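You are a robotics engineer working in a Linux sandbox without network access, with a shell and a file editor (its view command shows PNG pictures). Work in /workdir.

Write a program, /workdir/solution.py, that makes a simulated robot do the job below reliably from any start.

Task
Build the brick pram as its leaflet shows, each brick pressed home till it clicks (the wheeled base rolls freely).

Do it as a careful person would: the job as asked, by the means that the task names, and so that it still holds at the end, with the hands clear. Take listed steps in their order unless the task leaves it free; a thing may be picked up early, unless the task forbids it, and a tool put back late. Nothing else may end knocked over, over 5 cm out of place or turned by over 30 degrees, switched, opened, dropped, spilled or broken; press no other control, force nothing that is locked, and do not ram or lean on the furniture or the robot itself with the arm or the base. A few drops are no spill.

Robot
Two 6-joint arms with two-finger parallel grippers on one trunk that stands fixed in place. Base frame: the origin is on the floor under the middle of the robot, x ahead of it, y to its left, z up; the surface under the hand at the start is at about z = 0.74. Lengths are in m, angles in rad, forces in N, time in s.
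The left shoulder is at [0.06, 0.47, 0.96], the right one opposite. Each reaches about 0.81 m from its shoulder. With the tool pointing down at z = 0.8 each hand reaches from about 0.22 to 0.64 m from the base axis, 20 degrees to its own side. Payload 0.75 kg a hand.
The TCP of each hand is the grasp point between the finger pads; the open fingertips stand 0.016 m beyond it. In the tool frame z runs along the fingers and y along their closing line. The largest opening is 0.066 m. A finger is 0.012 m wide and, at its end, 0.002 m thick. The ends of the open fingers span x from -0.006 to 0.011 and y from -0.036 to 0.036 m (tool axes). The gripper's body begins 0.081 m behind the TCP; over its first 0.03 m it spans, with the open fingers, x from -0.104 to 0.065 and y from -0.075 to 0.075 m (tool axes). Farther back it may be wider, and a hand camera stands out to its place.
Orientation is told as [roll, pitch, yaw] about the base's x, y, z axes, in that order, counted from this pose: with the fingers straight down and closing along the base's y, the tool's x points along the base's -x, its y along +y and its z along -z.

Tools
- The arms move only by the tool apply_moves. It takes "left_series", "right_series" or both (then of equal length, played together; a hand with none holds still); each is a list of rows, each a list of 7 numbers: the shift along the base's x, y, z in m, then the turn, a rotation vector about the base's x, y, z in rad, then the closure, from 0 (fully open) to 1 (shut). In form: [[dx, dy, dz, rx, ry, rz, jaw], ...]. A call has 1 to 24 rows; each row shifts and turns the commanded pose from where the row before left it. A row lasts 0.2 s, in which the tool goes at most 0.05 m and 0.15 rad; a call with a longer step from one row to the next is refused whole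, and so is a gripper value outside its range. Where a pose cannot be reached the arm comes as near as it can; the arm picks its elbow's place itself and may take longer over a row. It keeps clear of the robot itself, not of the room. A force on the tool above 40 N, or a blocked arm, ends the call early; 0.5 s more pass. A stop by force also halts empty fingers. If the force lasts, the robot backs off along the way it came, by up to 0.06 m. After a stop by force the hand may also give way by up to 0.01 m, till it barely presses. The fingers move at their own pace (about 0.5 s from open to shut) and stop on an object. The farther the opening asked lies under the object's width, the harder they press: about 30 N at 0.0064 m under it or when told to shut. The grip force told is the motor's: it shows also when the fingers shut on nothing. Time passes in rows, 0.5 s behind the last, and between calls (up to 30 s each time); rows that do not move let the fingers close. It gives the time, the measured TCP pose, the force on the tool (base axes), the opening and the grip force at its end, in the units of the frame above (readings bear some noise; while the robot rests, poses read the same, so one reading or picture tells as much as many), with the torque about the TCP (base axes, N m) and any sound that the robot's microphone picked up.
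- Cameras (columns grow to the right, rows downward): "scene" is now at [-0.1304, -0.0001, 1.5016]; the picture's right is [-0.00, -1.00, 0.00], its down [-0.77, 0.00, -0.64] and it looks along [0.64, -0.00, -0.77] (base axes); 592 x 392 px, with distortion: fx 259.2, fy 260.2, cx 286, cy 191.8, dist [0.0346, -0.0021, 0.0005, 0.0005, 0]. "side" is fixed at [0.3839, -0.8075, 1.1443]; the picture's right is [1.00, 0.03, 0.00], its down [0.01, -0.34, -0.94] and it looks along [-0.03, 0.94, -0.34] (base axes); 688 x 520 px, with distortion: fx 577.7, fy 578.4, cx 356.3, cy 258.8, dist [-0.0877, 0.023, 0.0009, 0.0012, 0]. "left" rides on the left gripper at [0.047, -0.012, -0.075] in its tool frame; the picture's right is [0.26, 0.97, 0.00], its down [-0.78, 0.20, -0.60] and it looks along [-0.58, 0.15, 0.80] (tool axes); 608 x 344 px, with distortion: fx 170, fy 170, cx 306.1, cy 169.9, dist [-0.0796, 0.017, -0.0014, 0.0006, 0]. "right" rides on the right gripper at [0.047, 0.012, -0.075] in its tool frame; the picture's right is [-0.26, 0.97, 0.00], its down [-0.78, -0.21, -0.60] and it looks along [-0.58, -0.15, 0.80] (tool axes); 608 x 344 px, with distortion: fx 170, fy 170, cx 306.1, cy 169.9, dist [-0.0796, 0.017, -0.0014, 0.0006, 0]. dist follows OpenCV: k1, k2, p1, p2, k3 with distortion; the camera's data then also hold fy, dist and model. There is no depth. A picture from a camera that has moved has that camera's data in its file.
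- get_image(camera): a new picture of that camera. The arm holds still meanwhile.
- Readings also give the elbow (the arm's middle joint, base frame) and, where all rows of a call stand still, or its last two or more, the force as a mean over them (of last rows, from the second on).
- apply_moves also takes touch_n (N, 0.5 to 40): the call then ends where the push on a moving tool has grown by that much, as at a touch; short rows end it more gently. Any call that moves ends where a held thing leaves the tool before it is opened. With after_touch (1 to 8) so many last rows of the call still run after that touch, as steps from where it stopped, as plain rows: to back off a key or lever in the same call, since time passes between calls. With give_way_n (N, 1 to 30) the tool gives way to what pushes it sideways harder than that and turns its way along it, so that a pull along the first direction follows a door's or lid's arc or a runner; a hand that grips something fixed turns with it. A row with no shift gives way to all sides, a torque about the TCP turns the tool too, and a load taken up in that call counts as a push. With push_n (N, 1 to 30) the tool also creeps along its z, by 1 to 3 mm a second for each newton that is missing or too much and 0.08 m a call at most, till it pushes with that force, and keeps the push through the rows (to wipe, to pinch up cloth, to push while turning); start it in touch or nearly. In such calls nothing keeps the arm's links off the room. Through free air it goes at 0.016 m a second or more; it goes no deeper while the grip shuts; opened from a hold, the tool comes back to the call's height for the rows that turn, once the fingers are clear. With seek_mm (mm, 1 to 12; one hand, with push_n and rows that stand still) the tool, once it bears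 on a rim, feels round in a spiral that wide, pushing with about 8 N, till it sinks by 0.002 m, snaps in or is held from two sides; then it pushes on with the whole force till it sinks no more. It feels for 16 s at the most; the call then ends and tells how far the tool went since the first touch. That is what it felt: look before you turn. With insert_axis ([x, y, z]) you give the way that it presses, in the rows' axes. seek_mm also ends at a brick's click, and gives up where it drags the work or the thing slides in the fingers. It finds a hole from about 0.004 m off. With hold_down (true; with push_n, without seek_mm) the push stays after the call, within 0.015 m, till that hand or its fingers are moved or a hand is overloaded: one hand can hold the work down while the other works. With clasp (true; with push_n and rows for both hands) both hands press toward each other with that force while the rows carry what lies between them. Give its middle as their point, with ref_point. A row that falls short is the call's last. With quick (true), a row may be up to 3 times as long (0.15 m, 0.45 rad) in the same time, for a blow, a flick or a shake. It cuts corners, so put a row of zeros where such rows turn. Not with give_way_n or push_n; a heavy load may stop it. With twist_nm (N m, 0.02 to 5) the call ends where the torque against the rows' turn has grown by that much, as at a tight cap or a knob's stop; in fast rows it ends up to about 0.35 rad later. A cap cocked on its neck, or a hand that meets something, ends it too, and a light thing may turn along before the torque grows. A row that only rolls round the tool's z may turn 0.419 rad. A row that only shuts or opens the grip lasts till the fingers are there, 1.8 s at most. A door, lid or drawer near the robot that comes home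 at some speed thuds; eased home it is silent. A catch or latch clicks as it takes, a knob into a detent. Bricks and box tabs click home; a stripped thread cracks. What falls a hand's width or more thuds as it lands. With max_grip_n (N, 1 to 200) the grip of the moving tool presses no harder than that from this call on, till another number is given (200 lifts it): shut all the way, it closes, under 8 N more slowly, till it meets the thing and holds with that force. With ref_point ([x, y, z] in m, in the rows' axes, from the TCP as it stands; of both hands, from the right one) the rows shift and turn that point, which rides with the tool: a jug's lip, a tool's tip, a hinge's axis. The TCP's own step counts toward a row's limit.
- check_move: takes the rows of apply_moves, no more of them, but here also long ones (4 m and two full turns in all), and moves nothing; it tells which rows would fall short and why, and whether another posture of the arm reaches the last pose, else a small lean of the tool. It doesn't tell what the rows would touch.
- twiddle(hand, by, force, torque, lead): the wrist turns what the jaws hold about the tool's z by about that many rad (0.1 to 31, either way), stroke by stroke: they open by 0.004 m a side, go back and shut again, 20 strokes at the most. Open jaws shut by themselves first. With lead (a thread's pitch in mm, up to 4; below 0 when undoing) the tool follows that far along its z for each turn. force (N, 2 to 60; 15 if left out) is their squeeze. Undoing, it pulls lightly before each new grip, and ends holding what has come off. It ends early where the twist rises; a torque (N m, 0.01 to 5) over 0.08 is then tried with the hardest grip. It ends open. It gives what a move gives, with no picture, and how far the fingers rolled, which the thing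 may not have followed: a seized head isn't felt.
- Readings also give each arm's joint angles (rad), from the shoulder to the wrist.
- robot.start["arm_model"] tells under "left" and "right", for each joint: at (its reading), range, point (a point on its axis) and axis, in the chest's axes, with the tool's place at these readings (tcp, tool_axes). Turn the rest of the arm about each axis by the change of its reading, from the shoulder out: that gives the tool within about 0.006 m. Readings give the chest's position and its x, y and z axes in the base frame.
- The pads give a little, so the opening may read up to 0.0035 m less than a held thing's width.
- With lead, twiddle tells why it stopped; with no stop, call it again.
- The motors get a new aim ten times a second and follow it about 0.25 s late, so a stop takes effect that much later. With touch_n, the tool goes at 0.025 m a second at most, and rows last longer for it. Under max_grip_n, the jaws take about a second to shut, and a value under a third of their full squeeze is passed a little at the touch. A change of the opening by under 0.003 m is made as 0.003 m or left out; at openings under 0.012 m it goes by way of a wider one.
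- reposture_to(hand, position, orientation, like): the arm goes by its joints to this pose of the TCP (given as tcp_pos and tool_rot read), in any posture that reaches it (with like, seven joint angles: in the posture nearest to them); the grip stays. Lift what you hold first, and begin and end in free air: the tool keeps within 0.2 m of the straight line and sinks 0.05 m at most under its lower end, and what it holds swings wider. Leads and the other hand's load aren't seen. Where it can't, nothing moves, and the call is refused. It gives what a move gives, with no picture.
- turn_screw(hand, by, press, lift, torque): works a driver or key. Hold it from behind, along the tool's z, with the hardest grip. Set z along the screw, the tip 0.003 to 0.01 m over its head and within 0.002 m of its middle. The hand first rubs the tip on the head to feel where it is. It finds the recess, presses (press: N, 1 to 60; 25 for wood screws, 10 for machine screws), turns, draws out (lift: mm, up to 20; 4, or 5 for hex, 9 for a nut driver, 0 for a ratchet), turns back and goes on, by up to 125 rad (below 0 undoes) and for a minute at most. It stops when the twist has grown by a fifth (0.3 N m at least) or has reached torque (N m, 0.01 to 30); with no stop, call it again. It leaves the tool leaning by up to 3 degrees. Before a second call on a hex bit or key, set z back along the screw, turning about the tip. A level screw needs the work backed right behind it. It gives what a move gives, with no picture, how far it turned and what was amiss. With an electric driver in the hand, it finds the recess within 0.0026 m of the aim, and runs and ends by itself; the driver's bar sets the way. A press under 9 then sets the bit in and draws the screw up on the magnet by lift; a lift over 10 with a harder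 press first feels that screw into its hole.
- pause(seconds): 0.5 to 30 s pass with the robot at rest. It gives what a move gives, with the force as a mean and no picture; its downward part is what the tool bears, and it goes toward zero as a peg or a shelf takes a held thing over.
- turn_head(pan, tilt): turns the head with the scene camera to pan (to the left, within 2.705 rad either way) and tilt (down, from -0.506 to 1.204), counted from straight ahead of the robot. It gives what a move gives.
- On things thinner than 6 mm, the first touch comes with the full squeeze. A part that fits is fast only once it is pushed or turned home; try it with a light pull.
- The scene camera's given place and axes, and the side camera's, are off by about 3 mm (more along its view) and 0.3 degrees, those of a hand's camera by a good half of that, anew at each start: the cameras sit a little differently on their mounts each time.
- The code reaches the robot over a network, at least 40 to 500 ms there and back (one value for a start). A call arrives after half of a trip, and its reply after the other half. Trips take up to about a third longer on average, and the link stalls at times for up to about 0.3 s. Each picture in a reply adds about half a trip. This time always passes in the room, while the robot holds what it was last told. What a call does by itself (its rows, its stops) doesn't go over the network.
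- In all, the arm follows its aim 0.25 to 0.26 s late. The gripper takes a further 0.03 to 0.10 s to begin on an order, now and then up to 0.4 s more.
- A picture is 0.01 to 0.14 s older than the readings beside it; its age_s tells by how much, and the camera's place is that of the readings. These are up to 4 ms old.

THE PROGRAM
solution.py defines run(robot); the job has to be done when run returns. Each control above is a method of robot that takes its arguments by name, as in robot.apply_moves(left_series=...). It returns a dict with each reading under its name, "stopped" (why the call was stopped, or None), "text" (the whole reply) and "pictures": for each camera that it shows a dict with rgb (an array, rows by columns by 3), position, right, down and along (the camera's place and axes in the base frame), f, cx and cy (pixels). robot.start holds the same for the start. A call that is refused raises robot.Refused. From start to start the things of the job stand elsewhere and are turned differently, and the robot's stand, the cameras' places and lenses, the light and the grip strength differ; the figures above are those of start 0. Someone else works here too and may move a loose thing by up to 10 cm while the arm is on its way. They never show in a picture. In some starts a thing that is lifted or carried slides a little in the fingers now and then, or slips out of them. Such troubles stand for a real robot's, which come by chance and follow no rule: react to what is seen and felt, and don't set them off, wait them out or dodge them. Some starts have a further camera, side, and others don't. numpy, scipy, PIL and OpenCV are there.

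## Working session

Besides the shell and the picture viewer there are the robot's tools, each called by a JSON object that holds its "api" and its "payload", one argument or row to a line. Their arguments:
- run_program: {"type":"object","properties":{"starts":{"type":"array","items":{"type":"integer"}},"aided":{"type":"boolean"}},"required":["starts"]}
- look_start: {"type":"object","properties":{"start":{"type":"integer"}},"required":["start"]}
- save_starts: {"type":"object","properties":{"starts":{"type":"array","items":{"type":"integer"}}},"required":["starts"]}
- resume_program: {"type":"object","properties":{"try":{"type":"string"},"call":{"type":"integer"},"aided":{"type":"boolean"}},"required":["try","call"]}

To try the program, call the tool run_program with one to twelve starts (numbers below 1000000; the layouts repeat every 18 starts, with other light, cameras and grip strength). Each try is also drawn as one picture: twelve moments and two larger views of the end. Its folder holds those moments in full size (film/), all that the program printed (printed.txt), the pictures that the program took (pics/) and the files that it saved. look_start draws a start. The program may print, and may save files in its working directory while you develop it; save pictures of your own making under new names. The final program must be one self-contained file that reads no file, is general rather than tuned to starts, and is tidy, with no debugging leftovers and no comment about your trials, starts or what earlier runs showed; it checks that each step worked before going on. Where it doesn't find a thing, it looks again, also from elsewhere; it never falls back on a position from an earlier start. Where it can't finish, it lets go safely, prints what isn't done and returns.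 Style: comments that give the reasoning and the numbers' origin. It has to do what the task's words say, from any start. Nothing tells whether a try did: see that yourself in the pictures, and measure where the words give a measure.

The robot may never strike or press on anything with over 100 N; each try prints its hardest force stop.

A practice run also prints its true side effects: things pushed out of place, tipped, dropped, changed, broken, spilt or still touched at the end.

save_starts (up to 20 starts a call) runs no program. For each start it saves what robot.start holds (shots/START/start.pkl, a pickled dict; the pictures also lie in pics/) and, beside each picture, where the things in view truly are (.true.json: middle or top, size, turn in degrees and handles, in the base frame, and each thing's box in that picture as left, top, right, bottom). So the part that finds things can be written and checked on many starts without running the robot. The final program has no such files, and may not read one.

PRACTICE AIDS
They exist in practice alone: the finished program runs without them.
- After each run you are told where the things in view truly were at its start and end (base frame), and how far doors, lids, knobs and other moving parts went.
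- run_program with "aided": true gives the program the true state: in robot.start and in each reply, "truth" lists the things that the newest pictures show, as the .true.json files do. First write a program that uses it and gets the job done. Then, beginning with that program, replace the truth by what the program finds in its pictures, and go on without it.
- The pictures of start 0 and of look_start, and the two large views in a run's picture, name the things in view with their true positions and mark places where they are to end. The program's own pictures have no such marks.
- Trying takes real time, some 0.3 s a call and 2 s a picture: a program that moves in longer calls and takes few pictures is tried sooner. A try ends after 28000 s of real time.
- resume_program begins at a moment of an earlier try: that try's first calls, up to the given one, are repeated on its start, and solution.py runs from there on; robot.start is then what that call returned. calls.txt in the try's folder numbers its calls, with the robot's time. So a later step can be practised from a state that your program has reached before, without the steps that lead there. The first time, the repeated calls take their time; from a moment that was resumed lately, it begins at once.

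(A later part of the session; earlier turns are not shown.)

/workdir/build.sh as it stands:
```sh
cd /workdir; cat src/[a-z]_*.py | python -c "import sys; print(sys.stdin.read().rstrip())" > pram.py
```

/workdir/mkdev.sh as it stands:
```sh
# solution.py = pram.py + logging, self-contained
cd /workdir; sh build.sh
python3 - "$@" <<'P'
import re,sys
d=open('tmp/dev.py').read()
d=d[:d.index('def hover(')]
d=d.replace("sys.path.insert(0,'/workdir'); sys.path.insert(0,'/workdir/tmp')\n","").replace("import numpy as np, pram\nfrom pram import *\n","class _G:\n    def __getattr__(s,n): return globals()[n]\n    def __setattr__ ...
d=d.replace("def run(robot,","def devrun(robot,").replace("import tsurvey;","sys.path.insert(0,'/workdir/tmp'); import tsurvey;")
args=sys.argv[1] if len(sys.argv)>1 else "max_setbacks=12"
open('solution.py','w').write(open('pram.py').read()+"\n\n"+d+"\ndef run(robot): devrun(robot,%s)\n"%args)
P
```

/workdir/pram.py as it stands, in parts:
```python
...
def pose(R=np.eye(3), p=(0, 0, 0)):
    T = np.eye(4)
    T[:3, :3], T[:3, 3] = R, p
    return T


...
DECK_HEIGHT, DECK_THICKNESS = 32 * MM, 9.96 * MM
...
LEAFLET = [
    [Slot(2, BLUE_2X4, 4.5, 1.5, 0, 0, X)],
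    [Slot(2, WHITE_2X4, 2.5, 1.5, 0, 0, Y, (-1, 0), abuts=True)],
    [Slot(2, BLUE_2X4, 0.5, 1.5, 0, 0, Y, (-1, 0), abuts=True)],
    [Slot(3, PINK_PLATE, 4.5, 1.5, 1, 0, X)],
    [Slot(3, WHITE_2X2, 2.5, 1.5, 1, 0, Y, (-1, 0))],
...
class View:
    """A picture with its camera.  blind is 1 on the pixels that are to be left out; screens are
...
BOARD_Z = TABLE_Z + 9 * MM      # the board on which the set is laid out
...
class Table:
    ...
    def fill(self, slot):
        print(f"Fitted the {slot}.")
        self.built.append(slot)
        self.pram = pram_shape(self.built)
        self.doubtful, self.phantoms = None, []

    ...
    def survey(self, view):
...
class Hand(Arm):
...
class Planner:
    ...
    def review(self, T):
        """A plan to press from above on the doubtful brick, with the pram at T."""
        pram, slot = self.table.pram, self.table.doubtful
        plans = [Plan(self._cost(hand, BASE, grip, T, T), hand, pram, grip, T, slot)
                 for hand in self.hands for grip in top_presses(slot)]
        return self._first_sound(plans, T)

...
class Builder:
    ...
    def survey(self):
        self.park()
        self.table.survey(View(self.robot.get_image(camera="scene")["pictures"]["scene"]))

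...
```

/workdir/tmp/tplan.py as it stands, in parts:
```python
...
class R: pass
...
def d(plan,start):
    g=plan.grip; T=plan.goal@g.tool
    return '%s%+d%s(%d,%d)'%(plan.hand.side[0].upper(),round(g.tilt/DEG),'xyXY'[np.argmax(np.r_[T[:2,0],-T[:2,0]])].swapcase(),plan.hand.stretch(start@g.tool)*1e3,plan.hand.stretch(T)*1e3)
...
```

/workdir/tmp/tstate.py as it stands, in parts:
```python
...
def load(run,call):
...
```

```bash
cd /workdir; sed -n 331,640p src/h_skills.py
```

```text
        check_hold(hand, self.grip)
        try:
            view = hand.look()
            self.see_brick(view)
            seen = locate(view, pram, self.pram_pose, spread(2.5 * MM, 2 * DEG))
            if support(view, pram, seen).mean() < 0.85 * self.pram_support:
                seen = find_again(view, [pram], self.table.pram_pose, (0.03, 0.07), self.tipped())
            self.pram_support = max(support(view, pram, seen).mean(), 0.6)
        except Setback:
            if hand.docked:
                return None
            raise
        self.table.pram_pose = levelled(seen)
        self.table.pram_pose[2, 3] = BOARD_Z + DECK_HEIGHT
        self.pram_pose = seen if hand.docked else hand.register(seen, self.table.pram_pose, axes=Z)
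        return self.pram_pose[2, 2] > np.cos(3 * DEG)

    def run(self):
        self.table.doubtful = self.slot
        if self.hand.docked and not self.come_free():   # it was gripped on the pram
            return self.leave()
        self.come_near()
        self.come_down()
        for _ in range(14):
            if self.table.wheel_margin() < WHEEL_MARGIN \
                    or self.hand.stretch(self.hand.tool) > LONGEST_STRETCH + 0.008:
                raise Setback("the pram has rolled too far")
            if not self.line_up():
                continue
            if self.touch() and self.slide() and self.press() or not self.come_free():
                return self.leave()
        raise Misfit("the brick does not go onto its studs")

    def come_near(self):
        """Carries the brick low as far as it can, then over the pram, and finds that."""
        hand, pram = self.hand, self.table.pram
        lift_off(hand)
        check_hold(hand, self.grip)
        view = hand.look()
        seen, view.screens = self.see_brick(view), []
        counted = count_studs(view, self.shape, seen)
        if counted is not seen:
            self.gripped = hand.held = inverse(hand.tool) @ counted
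        height = max(pram.corners()[:, 2].max() - self.slot.pose[2, 3], 0) + 24 * MM
        over = self.seat(height) @ inverse(self.carried())
        away = (hand.tool[:3, 3] - over[:3, 3]) * (1, 1, 0)
        path = [moved(over, unit(away) * min(0.1, np.linalg.norm(away))), over]
        if np.linalg.norm(away) > 0.18:
            path.insert(0, moved(over, unit(away) * 0.16 + Z * (hand.tool[2, 3] - over[2, 3])))
        hand.travel(*path, pace=0.03)
        check_hold(hand, self.grip)
        view = hand.look()
        view.blind = np.maximum(view.blind, view.silhouette(self.shape, self.see_brick(view)))
        self.pram_pose = hand.register(find_again(view, [pram], self.pram_pose), self.pram_pose)

    def sight(self, place):
        """For Hand.line_up, toward a place that is given from the seat."""
        def sight(again):
            if again:
                self.look()
            return nudged(self.seat(), place), self.carried()
        return sight

    def come_down(self):
        """To just over the neighbours, then past them to just over the studs."""
        berth = self.slot.berth
        for height, aside in ((BRICK + 11 * MM if berth.any() else 17 * MM, 2.1 * MM),
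                              (10 * MM, 0.9 * MM)):
            place = np.r_[berth * (aside + self.doubt), height, 0, 0, 0]
            self.hand.travel(nudged(self.seat(), place) @ inverse(self.carried()), pace=0.008)
            self.look()
            if not self.hand.line_up(self.sight(place), 0, tolerance(1.4, 1.4, 3, 1.7, 1.7, 2), 4):
                raise Setback("the brick does not settle over its place")

    def waist(self):
        """How the brick moves over the pram as the waist turns."""
        return self.hand.response(self.seat(), self.carried())[:, WAIST]

    def swing(self):
        """The turn of the waist that takes a brick 3 mm toward the neighbour that guides it.  The
        pram rolls back from it, and that leaves the brick two seams off, which the studs catch."""
        return 3 * MM / self.waist()[0] if self.slot.abuts else 0.0

    def line_up(self):
        """Along x the brick has to be right before it touches, since the pram then rolls along
        with it; the aim is the place with the best chance after the tries so far."""
        slot, waist = self.slot, self.waist()
        ahead = ERRORS[np.argmax(bell(ERRORS[:, None] - ERRORS, LANDING) @ self.likelihoods)]
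        aside = self.side * (self.doubt + 0.9 * MM)
        # Its top leans away from a neighbour that it slides toward, so as not to meet it early.
        place = np.array([ahead, aside, STUD_HEIGHT, -slot.berth[1] * 1.5 * DEG, 0,
                          aside * waist[5] / waist[1]])
        # A turn may put the outermost studs off by 0.25 mm sideways and by 0.35 mm in height.
        span = (slot.extent - 0.99) * PITCH / 2
        limits = tolerance(0.45, 0.9, 1.5, 1, 1, 5)
        limits[3:] = np.minimum(limits[3:], MM * np.r_[0.35 / span[::-1], 0.25 / span.max()])
        if slot.abuts:
            place -= self.swing() * waist
            place[0], place[4], limits[0] = -0.8 * MM, 0.5 * DEG, 0.8 * MM
        return self.hand.line_up(self.sight(place), 3.4 * MM, limits, 4)

    def set_down(self, swing=0.0):
        """Lowers the brick till it bears lightly.  Gives whether the pram stays level."""
        hand, load = self.hand, 1.5 if self.slot.overhangs else 2.5
        clearance = max(0, hand.read_pose[2, 3] - self.hand_on_studs)
        hand.docked, self.clicks = True, hand.clicks
        hand.sink(self.seat(), self.carried(), clearance - 0.8 * MM, swing)
        hand.bear(load)
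        return self.look()

    def touch(self):
        """Gives whether the brick has come to rest on its studs, with a chance to be caught."""
        self.hand_on_studs = self.hand.read_pose[2, 3] - (self.gap()[2] - self.on_studs)
        level, gap = self.set_down(self.swing()), self.gap()
        if level and gap[2] < -3 * MM:
            self.hand.docked = False
            raise Misfit("there is nothing under the brick")
        if gap[2] > STUD_HEIGHT + (1.8 if self.slot.berth.any() else 4) * MM:   # on a neighbour
            self.likelihoods *= 1 - catches(gap[0] - ERRORS)
            return False
        chance = catches(gap[0] - ERRORS) @ self.likelihoods / self.likelihoods.sum()
        return level and (chance > 0.1 or gap[2] < self.on_studs - DROP
                          or self.slot.abuts and gap[0] > 0)

    def slide(self):
        """Slides the brick across the studs, which the waist does at a constant height.  Gives
        whether it dropped in or stuck there."""
        hand, side, waist = self.hand, self.side, self.waist()[1]
        first = gap = self.gap()
        if self.heights and abs(gap[1]) < self.doubt and gap[2] < self.on_studs - DROP:
            return True
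        edge = hand.edges()[int(side * waist > 0), WAIST]
        slack, strain = (hand.angles - hand.aim)[WAIST] + edge, 0.0
        # The arm bends by 3 or 4 mm before a brick begins to slide.
        while strain < 6 * MM and side * gap[1] > 0.2 * MM - self.doubt:
            if abs(gap[1]) > self.doubt or strain > 0:
                self.heights.append(gap[2])
            step = np.clip(side * gap[1] + self.doubt, MM, 1.8 * MM)
            hand.urge(WAIST, slack - side * step / waist)
            if not self.look():
                return False
            last, gap = gap, self.gap()
            slack, strain = 0, strain + step - side * (last[1] - gap[1])
            if abs(gap[1]) < self.doubt and gap[2] < first[2] - 0.6 * DROP:
                return True
        if abs(gap[1]) < self.doubt and strain >= 6 * MM:
            return True
        self.likelihoods *= 1 - catches((first[0] + gap[0]) / 2 - ERRORS)
        return False

    def lift(self):
        """Raises the brick a little.  Gives whether it came free; if the studs have entered, the
        pram comes along."""
        hand = self.hand
        start = max(hand.read_pose[2, 3], self.hand_on_studs - 2 * MM)
        hand.move([hand.slack_aim(1)], pace=0.012)
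        for wanted in (2 * MM, 4 * MM, 6 * MM, 8 * MM):
            for _ in range(12):
                if hand.read_pose[2, 3] < start + wanted:
                    hand.urge(SHOULDER, -0.004)
            level, gap = self.look(), self.gap()
            if level and gap[2] > self.on_studs + 1.8 * MM or np.abs(gap[:2]).max() > PITCH / 2:
                hand.docked = False
                return True
            if wanted > 5 * MM and gap[2] < self.on_studs:
                break
        if level is None:       # a pram that hung on the brick would have stayed in view
            hand.docked = False
            raise Setback("the pram has rolled away")
        return False

    def press(self):
        """Presses harder step by step till the click, short of the robot's stop at 40 N; a stud
        takes up to 4.5 N.  Gives whether the brick went down.  The long bricks of the handle are
        only pressed so far that they stay on.  The pads begin to slide at about 29 N, so over the
        wheels the click is left to the review."""
        hand, start, slot = self.hand, self.hand.read_pose, self.slot
        if slot.tips_pram:
            hand.push(start, 3)
            return self.look() and abs(self.gap()[0] - self.usual_error) < CATCH \
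                and -2.5 * MM < self.gap()[2] < self.on_studs - 0.7 * DROP
        hardest = min(40, 12 + 4.5 * slot.studs)
        for load in (3, 5.5, 5.5) if slot.overhangs else np.linspace(4 + slot.studs, hardest, 6):
            if hand.push(start, load) or not self.look() or hand.force > 33 \
                    or self.sunk() and (self.clicked() or slot.over_wheels):
                break
        return self.sunk()

    def come_free(self):
        """Lifts the brick for another try.  One that is stuck on its studs is pressed instead."""
        for _ in range(2):
            if self.lift():
                return True
            self.set_down()
            if np.linalg.norm(self.gap()[:2]) < 2.5 * MM:
                self.press()
                break
        return False

    def leave(self):
        """The brick is left for review if no click was heard, as happens between two calls, or
        if anything was heard coming loose."""
        hand, grip = self.hand, self.grip
        sunk = self.sunk()
        # Beside the pink plate the fingertips stand between studs and have little room.
        let_go(hand, grip.width + 3.5 * MM if self.slot.kind == PINK_PLATE else grip.opening)
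        if sunk and self.clicked() and hand.pops == self.pops and not self.slot.tips_pram:
            self.table.fill(self.slot)


class Review(Approach):
    """Looks after a brick that may have been left on the pram without a click.  If it is in its
    slot, the fingertips press it home from above, where they cannot slip along it."""

    def __init__(self, table, plan):
        self.slot = plan.slot
        super().__init__(table, plan, table.pram_shapes()[1], table.pram_pose)
        # From the hood to the handle the closing line slopes, but the hand still goes down.
        self.tips = inverse(self.grip.tool) @ levelled(self.grip.tool @ self.tips)

    def find_brick(self):
        """The brick's pose in its slot's frame, or None if it is not near there."""
        table, kind, view = self.table, self.slot.kind, self.hand.look()
        self.pose = self.hand.register(find_again(view, table.pram_shapes(), self.pose), self.pose)
        view.pose = self.hand.tool @ self.hand.mount
        seat = self.pose @ self.slot.pose

        def explains(brick):
            """The bricks beneath have like edges, so it must lie clear of them, and the pram must
            look more like one with it."""
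            place = offset(seat, brick)
            if place[2] < -2 * MM and np.linalg.norm(place[:2]) < PITCH / 2:
                return False
            view.screens = []
            shapes = pram_shape(table.built, (kind, inverse(self.pose) @ brick)), table.pram
            with_it, without = ((support(view, shape, self.pose) - 0.6).sum() for shape in shapes)
            view.screens = [(table.pram, self.pose, 0)]
            return with_it > without and support(view, SHAPES[kind], brick).mean() > 0.55

        view.screens, raised = [(table.pram, self.pose, 0)], moved(seat, Z * 2 * MM)
        brick = locate(view, SHAPES[kind], raised, tolerance(0.5, 0.5, 2.5, 1, 1, 1))
        if explains(brick):
            return inverse(seat) @ brick
        # It may lie aslant with one side on the studs, or anywhere near.  Edges alone would be
        # found too easily then, so it has to show its colour too.
        fits = [locate(view, SHAPES[kind], nudged(seat, tolerance(0, 0, 4, 0, lean, 0)),
                       spread(3 * MM, 8 * DEG)) for lean in (-15, 15)]
        fit = identify(view, Item(kind, raised), [kind], seat[2, 3] + STUD_HEIGHT, 4 * DEG)
        fits = [brick for brick in fits + ([fit[1]] if fit else [])
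                if explains(brick) and spot(view, SHAPES[kind], brick, [0], MM).fill > 0]
        return inverse(seat) @ fits[0] if fits else None

    def in_slot(self, brick):
        return brick is not None and brick[2, 2] > np.cos(8 * DEG) \
            and np.linalg.norm(brick[:2, 3]) < 1.5 * MM

    def run(self):
        table, hand = self.table, self.hand
        self.come_near()
        brick, clicks, pops = self.find_brick(), hand.clicks, hand.pops
        firm = self.in_slot(brick) and self.press(brick[2, 3] > STUD_HEIGHT / 4)
        if self.in_slot(brick):
            brick = self.find_brick()
        # A brick whose click went unheard is flush and stays silent now.  A round one is seen up
        # to 1.6 mm too high, but cannot have stopped half way.
        flush = STUD_HEIGHT / (1.8 if hand.clicks > clicks or self.slot.studs == 1 else 2.5)
        if brick is None:
            table.doubtful = None
            raise Setback("it is not on the pram")
        if not self.in_slot(brick) or brick[2, 3] > flush:
            table.rider = self.slot.pose @ brick
        elif firm and hand.pops == pops:
            table.fill(self.slot)

    def forces(self, stands_high):
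        """A big brick that stands high gets a last push that is quick enough to get past the
        robot's stop at 40 N, and ends at 50 N."""
        if self.slot.overhangs:
            return (4, 6.5, 8.5, 14, 20, 27)[:2 + self.slot.studs]
        return ((10, 17, 24, 30) + ((50,) if stands_high else ()))[:1 + self.slot.studs // 2]

    def press(self, stands_high):
        """Presses till the click; the handle's long bricks get every push, as a click there may be
        a lower brick's.  Gives whether the pram bore it.  The fingers flex by 2 or 3 mm, so
        something is giving way if they read 5 mm too low."""
        hand, slot = self.hand, self.slot
        hand.open_to(self.grip.width)
        self.settle()
        limits = tolerance(1.2, 1, 1.5, 0.45, 2.3, 1.5) if slot.overhangs \
            else tolerance(0.8, 0.9, 1.5, 2.3, 2.3, 3)
        if not hand.line_up(lambda again: self.sight(0, again), 7 * MM, limits, 5):
            raise Setback("the fingertips do not settle over it")
        clicks = hand.clicks
        floor = hand.read_pose[2, 3] - hand.miss(self.goal(), self.tips)[0][2] - 5 * MM
        hand.sink(self.goal(), self.tips, 3 * MM)
        hand.bear(2 if slot.overhangs else 3, floor)
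        start = hand.read_pose
        for force in self.forces(stands_high):
            if hand.clicks > clicks and not slot.tips_pram or hand.read_pose[2, 3] < floor \
                    or hand.push(start, force, 0.003 if force < 40 else 0.012):
                break
        firm = hand.read_pose[2, 3] > floor
        hand.ease()
        hand.rise(0.03)
        hand.open_to(FULL_OPENING)
        return firm
```

```bash
cd /workdir; cat tmp/tplan.py | head -50; cat tmp/tround.py | head -30; cat src/b_shapes.py | sed -n 1,140p
```

```text
import sys; sys.path.insert(0,'/workdir/tmp')
from tsurvey import *
class R: pass
import pram; pram.print=lambda *a:None
def true_item(x):
    k=NAME[x['name']]; yaw=x['yaw']-(0 if 'slope' in x['name'] else 90)
    if x['tilt']>45: T=pose(turn(Z*yaw*DEG),(*x['centre'][:2],x['foot_top_z'][0]+.001))@rests(k)[1]
    else: T=pose(turn(Z*yaw*DEG),(*x['centre'][:2],x['foot_top_z'][0]))
    return Item(k,T)
def d(plan,start):
    g=plan.grip; T=plan.goal@g.tool
    return '%s%+d%s(%d,%d)'%(plan.hand.side[0].upper(),round(g.tilt/DEG),'xyXY'[np.argmax(np.r_[T[:2,0],-T[:2,0]])].swapcase(),plan.hand.stretch(start@g.tool)*1e3,plan.hand.stretch(T)*1e3)
if __name__=='__main__':
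  for s in map(int,sys.argv[1:]) if sys.argv[1:] else range(18):
    st=pickle.load(open(f'shots/{s}/start.pkl','rb')); v=View(st['pictures']['scene']); truth=json.load(open(f'shots/{s}/pics/000_scene.true.json'))['things']
    allt={}
    for cam in('scene','left','right','side'):
        try:
            for x in json.load(open(f'shots/{s}/pics/000_{cam}.true.json'))['things']: allt[(x['name'],tuple(x['centre']))]=x
        except FileNotFoundError: pass
    truth=list(allt.values())
    t=Table(); t.survey(v); r=R(); r.start=st; H=[Hand(r,h) for h in('left','right')]; P=Planner(t,H)
    t.items=[true_item(x) for x in truth if x['name'] in NAME]; b=[x for x in truth if 'base' in x['name']][0]; t.pram_pose=pose(p=(*b['centre'][:2],BOARD_Z+DECK_HEIGHT))
    out=[]; t0=time.time()
    for it in range(40):
        if not t.missing(): break
        p=P.next_plan()
        if not p: out.append('STUCK'); break
        if p.item is t.pram: out.append('pram->%.2f,%.2f '%tuple(p.goal[:2,3])+d(p,t.pram_pose)); t.pram_pose=p.goal
        elif p.slot: out.append(d(p,p.item.pose) if p.slot.step in (2,6) and p.slot.closing[0] or p.slot.kind==PINK_PLATE else '.'); t.doubtful=p.slot; rv=P.review(p.slot); out.append(d(rv,t.pram_pose) if rv and p.slot.kind==BLACK_PLATE else '' if rv else 'NOREVIEW'); t.fill(p.slot); t.items.remove(p.item)
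        else: out.append('MOVE '+p.item.kind.name+d(p,p.item.pose)+' up %.2f'%p.goal[2,2]); p.item.pose=p.goal if p.goal[2,2]<0.9 or p.goal[2,2]>0.999 else pose(p=(*p.goal[:2,3],BOARD_Z))
    print(s,'%.0fs'%(time.time()-t0),' '.join(out))
import sys; sys.path.insert(0,'/workdir/tmp')
from tid import *
import pram
src=open('/workdir/pram.py').read()
i=src.index('def identify('); j=src.index('class Approach')
code=src[i:j].replace("    return max(fits, key=lambda fit: fit[0])[1:] if fits else None","    return fits")
exec(code,pram.__dict__)
for run,c,v,item,kinds,level,slant in cases('yellow'):
    fits=pram.identify(v,item,kinds,level,slant); best={}
    for sc,k,T,g in fits:
        key=(k.name[-5:],'up' if g[2,2]>0.9 else 'ly')
        if key not in best or sc>best[key][0]: best[key]=(sc,k,T,g)
    if not any(k[0]=='round' for k in best): continue
    o=[]
    for key,(sc,k,T,g) in sorted(best.items(),key=lambda kv:-kv[1][0])[:2]:
        f=support(v,SHAPES[k],T); col=spot(v,SHAPES[k],T,[0],MM)
        o.append('%s-%s %5.1f n%d s%.2f f%.2f/%d t%d'%(*key,sc,len(f),f.mean(),col.fill,col.score,np.degrees(np.arccos(np.clip(T[2,:3]@g[2,:3],-1,1)))))
    print(run[5:8]+run[14:],c,' | '.join(o),flush=True)
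# ---------------------------------------------------------------------------------------------
# The bricks and the leaflet.  All sizes were measured on the set, in close pictures.
# A brick's frame lies in the middle of its underside, x across it and y along it.  The pram's
# frame lies in the middle of the base's deck, x from the hood to the handle.
# ---------------------------------------------------------------------------------------------

PITCH, BRICK, PLATE = 16 * MM, 19.2 * MM, 6.4 * MM
SEAM = 0.26 * MM                        # a brick's side stands this far inside the stud grid
STUD_RADIUS, STUD_BORE, STUD_HEIGHT = 4.69 * MM, 2.56 * MM, 4.13 * MM
ROUND_RADIUS, SLOPE_LIP = 7.62 * MM, 6.2 * MM
DECK_HEIGHT, DECK_THICKNESS = 32 * MM, 9.96 * MM
WHEEL_AT = np.array([32.9, 33.9, -17.9]) * MM       # middle of a wheel's inner face
WHEEL_RADIUS, WHEEL_WIDTH = 13.7 * MM, 12.2 * MM
TREADS = np.array([(i * WHEEL_AT[0], j * (WHEEL_AT[1] + WHEEL_WIDTH / 2), -DECK_HEIGHT)
                   for i in (-1, 1) for j in (-1, 1)])      # where the wheels touch the ground

Kind = namedtuple("Kind", "name colour across along height form")
BASE = Kind("wheeled base", "dark", 6, 4, DECK_THICKNESS, "base")
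WHITE_2X4 = Kind("white 2x4", "white", 2, 4, BRICK, "box")
BLUE_2X4 = Kind("blue 2x4", "blue", 2, 4, BRICK, "box")
PINK_PLATE = Kind("pink 2x2 plate", "pink", 2, 2, PLATE, "box")
WHITE_2X2 = Kind("white 2x2", "white", 2, 2, BRICK, "box")
BLUE_1X4 = Kind("blue 1x4", "blue", 1, 4, BRICK, "box")
RED_2X4 = Kind("red 2x4", "red", 2, 4, BRICK, "box")
RED_SLOPE = Kind("red slope", "red", 2, 4, BRICK, "slope")
YELLOW_ROUND = Kind("yellow round", "yellow", 1, 1, BRICK, "round")
YELLOW_1X4 = Kind("yellow 1x4", "yellow", 1, 4, BRICK, "box")
BLACK_PLATE = Kind("black 1x4 plate", "dark", 1, 4, PLATE, "box")


class Slot:
    """A brick's place on the pram.

    row, column: of its middle, in studs from the hood's right corner; layer: bricks under it.
    closing: the pram's axis along which the fingers close, so that they miss the neighbours.
    berth: the side (x, y) to keep to on the way down, away from those neighbours.
    abuts: the neighbour toward the handle is tall enough to guide the brick.
    studs: how many enter it, if not all that could.
    """

    def __init__(self, step, kind, row, column, layer, yaw, closing, berth=(0, 0), abuts=False,
                 studs=None):
        self.step, self.kind, self.closing, self.berth = step, kind, closing, np.array(berth)
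        self.abuts, self.studs = abuts, studs or kind.across * kind.along
        self.pose = pose(turn(Z * yaw * DEG),
                         ((row - 2.5) * PITCH, (column - 1.5) * PITCH, layer * BRICK))
        self.extent = np.abs(self.pose[:2, :2]) @ (kind.across, kind.along)     # in studs
        # A brick that is one stud wide between the fingers shows little of how it leans there.
        self.slim = self.extent @ (1 - closing[:2]) < 1.5
        # The handle stands beyond the rear axle, where a push of 5 to 11 N tips the pram and
        # shoots it off.  A gripped round brick holds it level; the long ones hold too weakly.
        self.overhangs = self.pose[0, 3] > WHEEL_AT[0]
        self.tips_pram = self.overhangs and self.studs > 1
        # Pads that slid down this brick would jam between it and the wheels.
        self.over_wheels = layer == 0 and closing[1] and row != 2.5

    def __str__(self):
        return f"{self.kind.name} of step {self.step}"


# The leaflet; its step 1 is the bare base.  The slots of one line may be filled in either order.
# A step is built from the handle's end, so no brick goes down between two others, and a hand
# that leans toward the robot leans away from the neighbour.  Where there is room the fingers
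# close along x: then the pram cannot tip about the pads.
LEAFLET = [
    [Slot(2, BLUE_2X4, 4.5, 1.5, 0, 0, X)],
    [Slot(2, WHITE_2X4, 2.5, 1.5, 0, 0, Y, (-1, 0), abuts=True)],
    [Slot(2, BLUE_2X4, 0.5, 1.5, 0, 0, Y, (-1, 0), abuts=True)],
    [Slot(3, PINK_PLATE, 4.5, 1.5, 1, 0, X)],
    [Slot(3, WHITE_2X2, 2.5, 1.5, 1, 0, Y, (-1, 0))],
    [Slot(4, BLUE_1X4, 3.5, 0, 1, 90, X, (0, -1)), Slot(4, BLUE_1X4, 3.5, 3, 1, 90, X, (0, 1))],
    [Slot(5, RED_2X4, 0.5, 1.5, 1, 0, Y, (-1, 0), abuts=True)],
    [Slot(6, RED_2X4, 0.5, 1.5, 2, 0, X)],
    [Slot(7, RED_SLOPE, 0.5, 1.5, 3, 180, Y)],
    [Slot(8, YELLOW_ROUND, 5, 0, 2, 0, X), Slot(8, YELLOW_ROUND, 5, 3, 2, 0, X)],
    [Slot(9, YELLOW_1X4, 5, 1.5, 3, 0, X, studs=2)],
    [Slot(10, BLACK_PLATE, 5, 1.5, 4, 0, X)],
]
HOOD_STUD = np.array([-1.5 * PITCH, 0, 4 * BRICK + STUD_HEIGHT])    # amid the slope's stud tops

LINE, STUD_RIM, STUD_HOLE, CURVE = range(4)         # sorts of edge


def half_size(kind):
    if kind.form == "round":
        return np.array([ROUND_RADIUS, ROUND_RADIUS, kind.height / 2])
    return np.array([kind.across * PITCH / 2 - SEAM, kind.along * PITCH / 2 - SEAM,
                     kind.height / 2])


class Shape:
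    """Bricks as prisms and cylinders: their edges, what they hide and the room they take."""

    def __init__(self, parts=()):
        self.lines = []         # (end, end)
        self.prisms = []        # the planes of each, pointing outward
        self.cylinders = []     # (foot, axis, radius, length, is a stud)
        self.patches = []       # (colour, corners) of each convex piece
        studs = [stud for kind, T in parts for stud in self._add(kind, T)]
        if studs:
            feet, axes = np.array(studs).transpose(1, 0, 2)
            bare = self.distance(feet + axes * STUD_HEIGHT / 2) > 0
            self.cylinders += [(foot, axis, STUD_RADIUS, STUD_HEIGHT, True)
                               for foot, axis in zip(feet[bare], axes[bare])]

    def _add(self, kind, T):
        """Adds a part's body and gives its studs."""
        a, b, _ = half_size(kind)
        h = kind.height
        if kind.form == "base":
            for side in itertools.product((-1, 1), (-1, 1), (1,)):
                self._add_cylinder(kind.colour, apply(T, WHEEL_AT * side), T[:3, 1] * side[1],
                                   WHEEL_RADIUS, WHEEL_WIDTH)
            T = T @ pose(p=-Z * h)
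        if kind.form == "round":
            self._add_cylinder(kind.colour, T[:3, 3], T[:3, 2], a, h)
        else:
            top = [(a, SLOPE_LIP), (0, h)] if kind.form == "slope" else [(a, h)]
            profile = [(-a, 0), (a, 0), *top, (-a, h)]
            near, far = (apply(T, np.array([(x, y, z) for x, z in profile])) for y in (-b, b))
            for i in range(len(profile)):
                self.lines += [(near[i - 1], near[i]), (far[i - 1], far[i]), (near[i], far[i])]
            corners = np.vstack([near, far])
            self.prisms.append(np.unique(ConvexHull(corners).equations.round(7), axis=0))
            self.patches.append((kind.colour, corners))
        rows = np.arange(1 if kind.form == "slope" else kind.across) - (kind.across - 1) / 2
        columns = np.arange(kind.along) - (kind.along - 1) / 2
        return [(apply(T, np.array([i * PITCH, j * PITCH, h])), T[:3, 2])
                for i in rows for j in columns]

    def _add_cylinder(self, colour, foot, axis, radius, length):
        self.cylinders.append((foot, axis, radius, length, False))
        u = unit(np.cross(axis, X + 2 * Y + 3 * Z))
        angles = np.arange(12)[:, None] * 30 * DEG
        rim = foot + radius * (np.cos(angles) * u + np.sin(angles) * np.cross(axis, u))
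        self.patches.append((colour, np.vstack([rim, rim + axis * length])))

    def _cylinder_arrays(self):
        return [np.array([c[i] for c in self.cylinders]) for i in range(4)]
```

```bash
cd /workdir; cat > tmp/tplan2.py <<'E'
import sys; sys.path.insert(0,'/workdir/tmp')
from tplan import *
from builtins import print
# is every slot reviewable at the usual working places?
st=pickle.load(open('shots/0/start.pkl','rb')); r=R(); r.start=st; H=[Hand(r,h) for h in('left','right')]
t=Table(); t.survey(View(st['pictures']['scene'])); t.items=[]; P=Planner(t,H)
for line in LEAFLET:
  for slot in line:
    t.doubtful=slot; o=[]
    for x in (0.345,0.375,0.41,0.46):
        T=pose(p=(x,0,BOARD_Z+DECK_HEIGHT)); t.pram_pose=T; p=P.review(T)
        o.append(d(p,T) if p else 'NONE')
    print(str(slot)[:22].ljust(22),slot.slim,o); t.fill(slot)
E
timeout 500 python3 tmp/tplan2.py; timeout 250 python3 tmp/tround.py 2>&1 | grep -E '^044|^042' | head -40
```

```text
blue 2x4 of step 2     False ['L+20X(530,530)', 'L+28X(531,531)', 'L+35X(536,536)', 'R+35X(561,561)']
white 2x4 of step 2    False ['L+20X(517,517)', 'L+20X(530,530)', 'L+28X(533,533)', 'R+35X(546,546)']
blue 2x4 of step 2     False ['L+20X(506,506)', 'L+20X(518,518)', 'L+20X(533,533)', 'R+28X(543,543)']
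pink 2x2 plate of step False ['L+20X(531,531)', 'L+28X(531,531)', 'L+35X(536,536)', 'R+35X(561,561)']
white 2x2 of step 3    False ['L+20X(519,519)', 'L+20X(532,532)', 'L+28X(535,535)', 'R+35X(547,547)']
blue 1x4 of step 4     True ['L+20y(522,522)', 'R+20Y(502,502)', 'R+20Y(526,526)', 'R+35Y(528,528)']
blue 1x4 of step 4     True ['L+20y(484,484)', 'L+20y(503,503)', 'L+20y(526,526)', 'L+35y(528,528)']
red 2x4 of step 5      False ['L+20X(508,508)', 'L+20X(520,520)', 'L+20X(535,535)', 'L+35X(533,533)']
red 2x4 of step 6      False ['L+20X(511,511)', 'L+20X(522,522)', 'R+20X(537,537)', 'L+35X(534,534)']
red slope of step 7    False ['L+20X(514,514)', 'L+20X(526,526)', 'R+20X(540,540)', 'L+35X(537,537)']
yellow round of step 8 True ['R+12Y(548,548)', 'R-26y(533,533)', 'R-26y(559,559)', 'NONE']
yellow round of step 8 True ['L+12y(548,548)', 'L-26Y(533,533)', 'L-26Y(559,559)', 'NONE']
yellow 1x4 of step 9   False ['L+12y(529,529)', 'R+12Y(546,546)', 'L-26Y(534,534)', 'R-26y(569,569)']
black 1x4 plate of ste False ['L+12y(518,518)', 'L+12y(535,535)', 'L-26Y(522,522)', 'R-26y(556,556)']
04219 613 round-up  20.5 n66 s0.81 f0.96/336 t0 | round-ly  12.8 n67 s0.82 f0.92/340 t1
04219 798 round-ly   6.5 n70 s0.52 f0.83/432 t1 | round-up   4.0 n71 s0.53 f0.89/448 t4
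04219 836 round-up  22.4 n67 s0.83 f0.90/339 t3 | round-ly  11.3 n67 s0.77 f0.86/337 t1
04219 872 round-up  23.8 n67 s0.85 f0.92/345 t4 | round-ly  11.4 n67 s0.77 f0.89/339 t0
04219 910 round-up  19.8 n71 s0.77 f0.89/385 t4 | round-ly  11.1 n69 s0.72 f0.85/383 t1
04219 944 round-up  24.9 n72 s0.83 f0.92/424 t4 | round-ly  13.7 n72 s0.78 f0.90/427 t2
04219 980 round-up  22.3 n69 s0.82 f0.88/341 t3 | round-ly  12.1 n67 s0.79 f0.88/345 t2
04224 822 round-up   6.3 n66 s0.64 f0.51/188 t3 | round-ly   3.2 n65 s0.58 f0.50/187 t1
04226 631 round-up  21.9 n66 s0.83 f0.94/336 t1 | round-ly  12.7 n66 s0.82 f0.94/346 t0
04226 698 round-up  24.7 n65 s0.88 f0.95/315 t0 | round-ly  12.8 n63 s0.85 f0.94/322 t1
04228 653 round-up  34.1 n68 s0.92 f0.93/621 t0 | round-ly  19.3 n75 s0.82 f0.90/631 t0
04230 685 round-up  35.0 n74 s0.95 f0.57/454 t1 | round-ly  17.7 n79 s0.88 f0.55/443 t0
04230 778 round-up  33.9 n70 s0.90 f0.96/639 t1 | round-ly  18.3 n75 s0.79 f0.91/636 t1
04232 829 round-up  28.5 n72 s0.81 f0.92/659 t2 | round-ly  16.8 n76 s0.73 f0.85/642 t1
04234 618 round-up  24.5 n66 s0.87 f0.92/344 t1 | round-ly  13.3 n67 s0.84 f0.88/346 t1
04234 675 round-up  26.8 n74 s0.80 f0.77/589 t1 | round-ly  17.3 n79 s0.79 f0.69/572 t0
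04235 591 round-up  23.3 n66 s0.85 f0.93/337 t1 | round-ly  13.1 n66 s0.85 f0.88/331 t1
04235 658 round-up  35.5 n70 s0.93 f0.87/612 t2 | round-ly  21.1 n75 s0.90 f0.86/606 t1
04238 688 round-up  23.4 n66 s0.86 f0.96/320 t2 | round-ly  12.5 n64 s0.84 f0.94/320 t4
04455 675 round-up  25.9 n66 s0.89 f0.95/336 t0 | round-ly  14.6 n66 s0.89 f0.95/351 t0
04455 716 round-up  22.7 n67 s0.84 f0.95/344 t1 | round-ly  11.9 n68 s0.77 f0.93/360 t0
04456 785 round-up  16.8 n72 s0.71 f0.60/446 t2 | round-ly  11.4 n76 s0.70 f0.54/416 t0
04456 831 round-up  26.1 n64 s0.88 f0.76/418 t2 | round-ly  13.3 n68 s0.79 f0.70/403 t1
04459 680 round-up  29.5 n70 s0.88 f0.76/509 t1 | round-ly  15.1 n75 s0.77 f0.73/501 t1
04459 765 round-up  28.6 n70 s0.85 f0.85/562 t1 | round-ly  19.6 n75 s0.88 f0.82/555 t1
04461 574 round-ly  11.1 n62 s0.88 f0.42/207 t0
04461 606 round-up  24.8 n66 s0.87 f0.95/337 t2 | round-ly  12.6 n65 s0.81 f0.93/352 t1
04461 695 round-ly   6.0 n58 s0.60 f0.71/296 t0 | round-up   2.2 n56 s0.54 f0.70/277 t0
04461 740 round-ly   7.0 n62 s0.72 f0.43/204 t1
04461 762 round-ly   8.3 n66 s0.80 f0.40/153 t1 | round-up   5.1 n65 s0.63 f0.42/147 t2
04461 784 round-ly   9.4 n62 s0.80 f0.45/221 t1
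04461 806 round-ly   9.3 n62 s0.80 f0.45/220 t0
04461 808 round-ly  11.7 n59 s0.88 f0.63/257 t0
04461 830 round-ly  13.2 n50 s0.99 f0.54/272 t1
04461 852 round-ly  15.7 n52 s0.97 f0.76/393 t0
04461 874 round-ly   7.5 n61 s0.74 f0.44/205 t1
04461 896 round-ly  10.5 n62 s0.86 f0.45/206 t1
04461 918 round-ly   6.0 n62 s0.67 f0.45/211 t0
04461 940 round-ly   8.7 n61 s0.78 f0.47/211 t1
04461 962 round-ly  10.6 n61 s0.86 f0.45/210 t0
```

```bash
cd /workdir; sh mkdev.sh "max_setbacks=14"; rm -rf src_045; cp -r src src_045; python3 -c "import solution"
```

```text
(no output)
```

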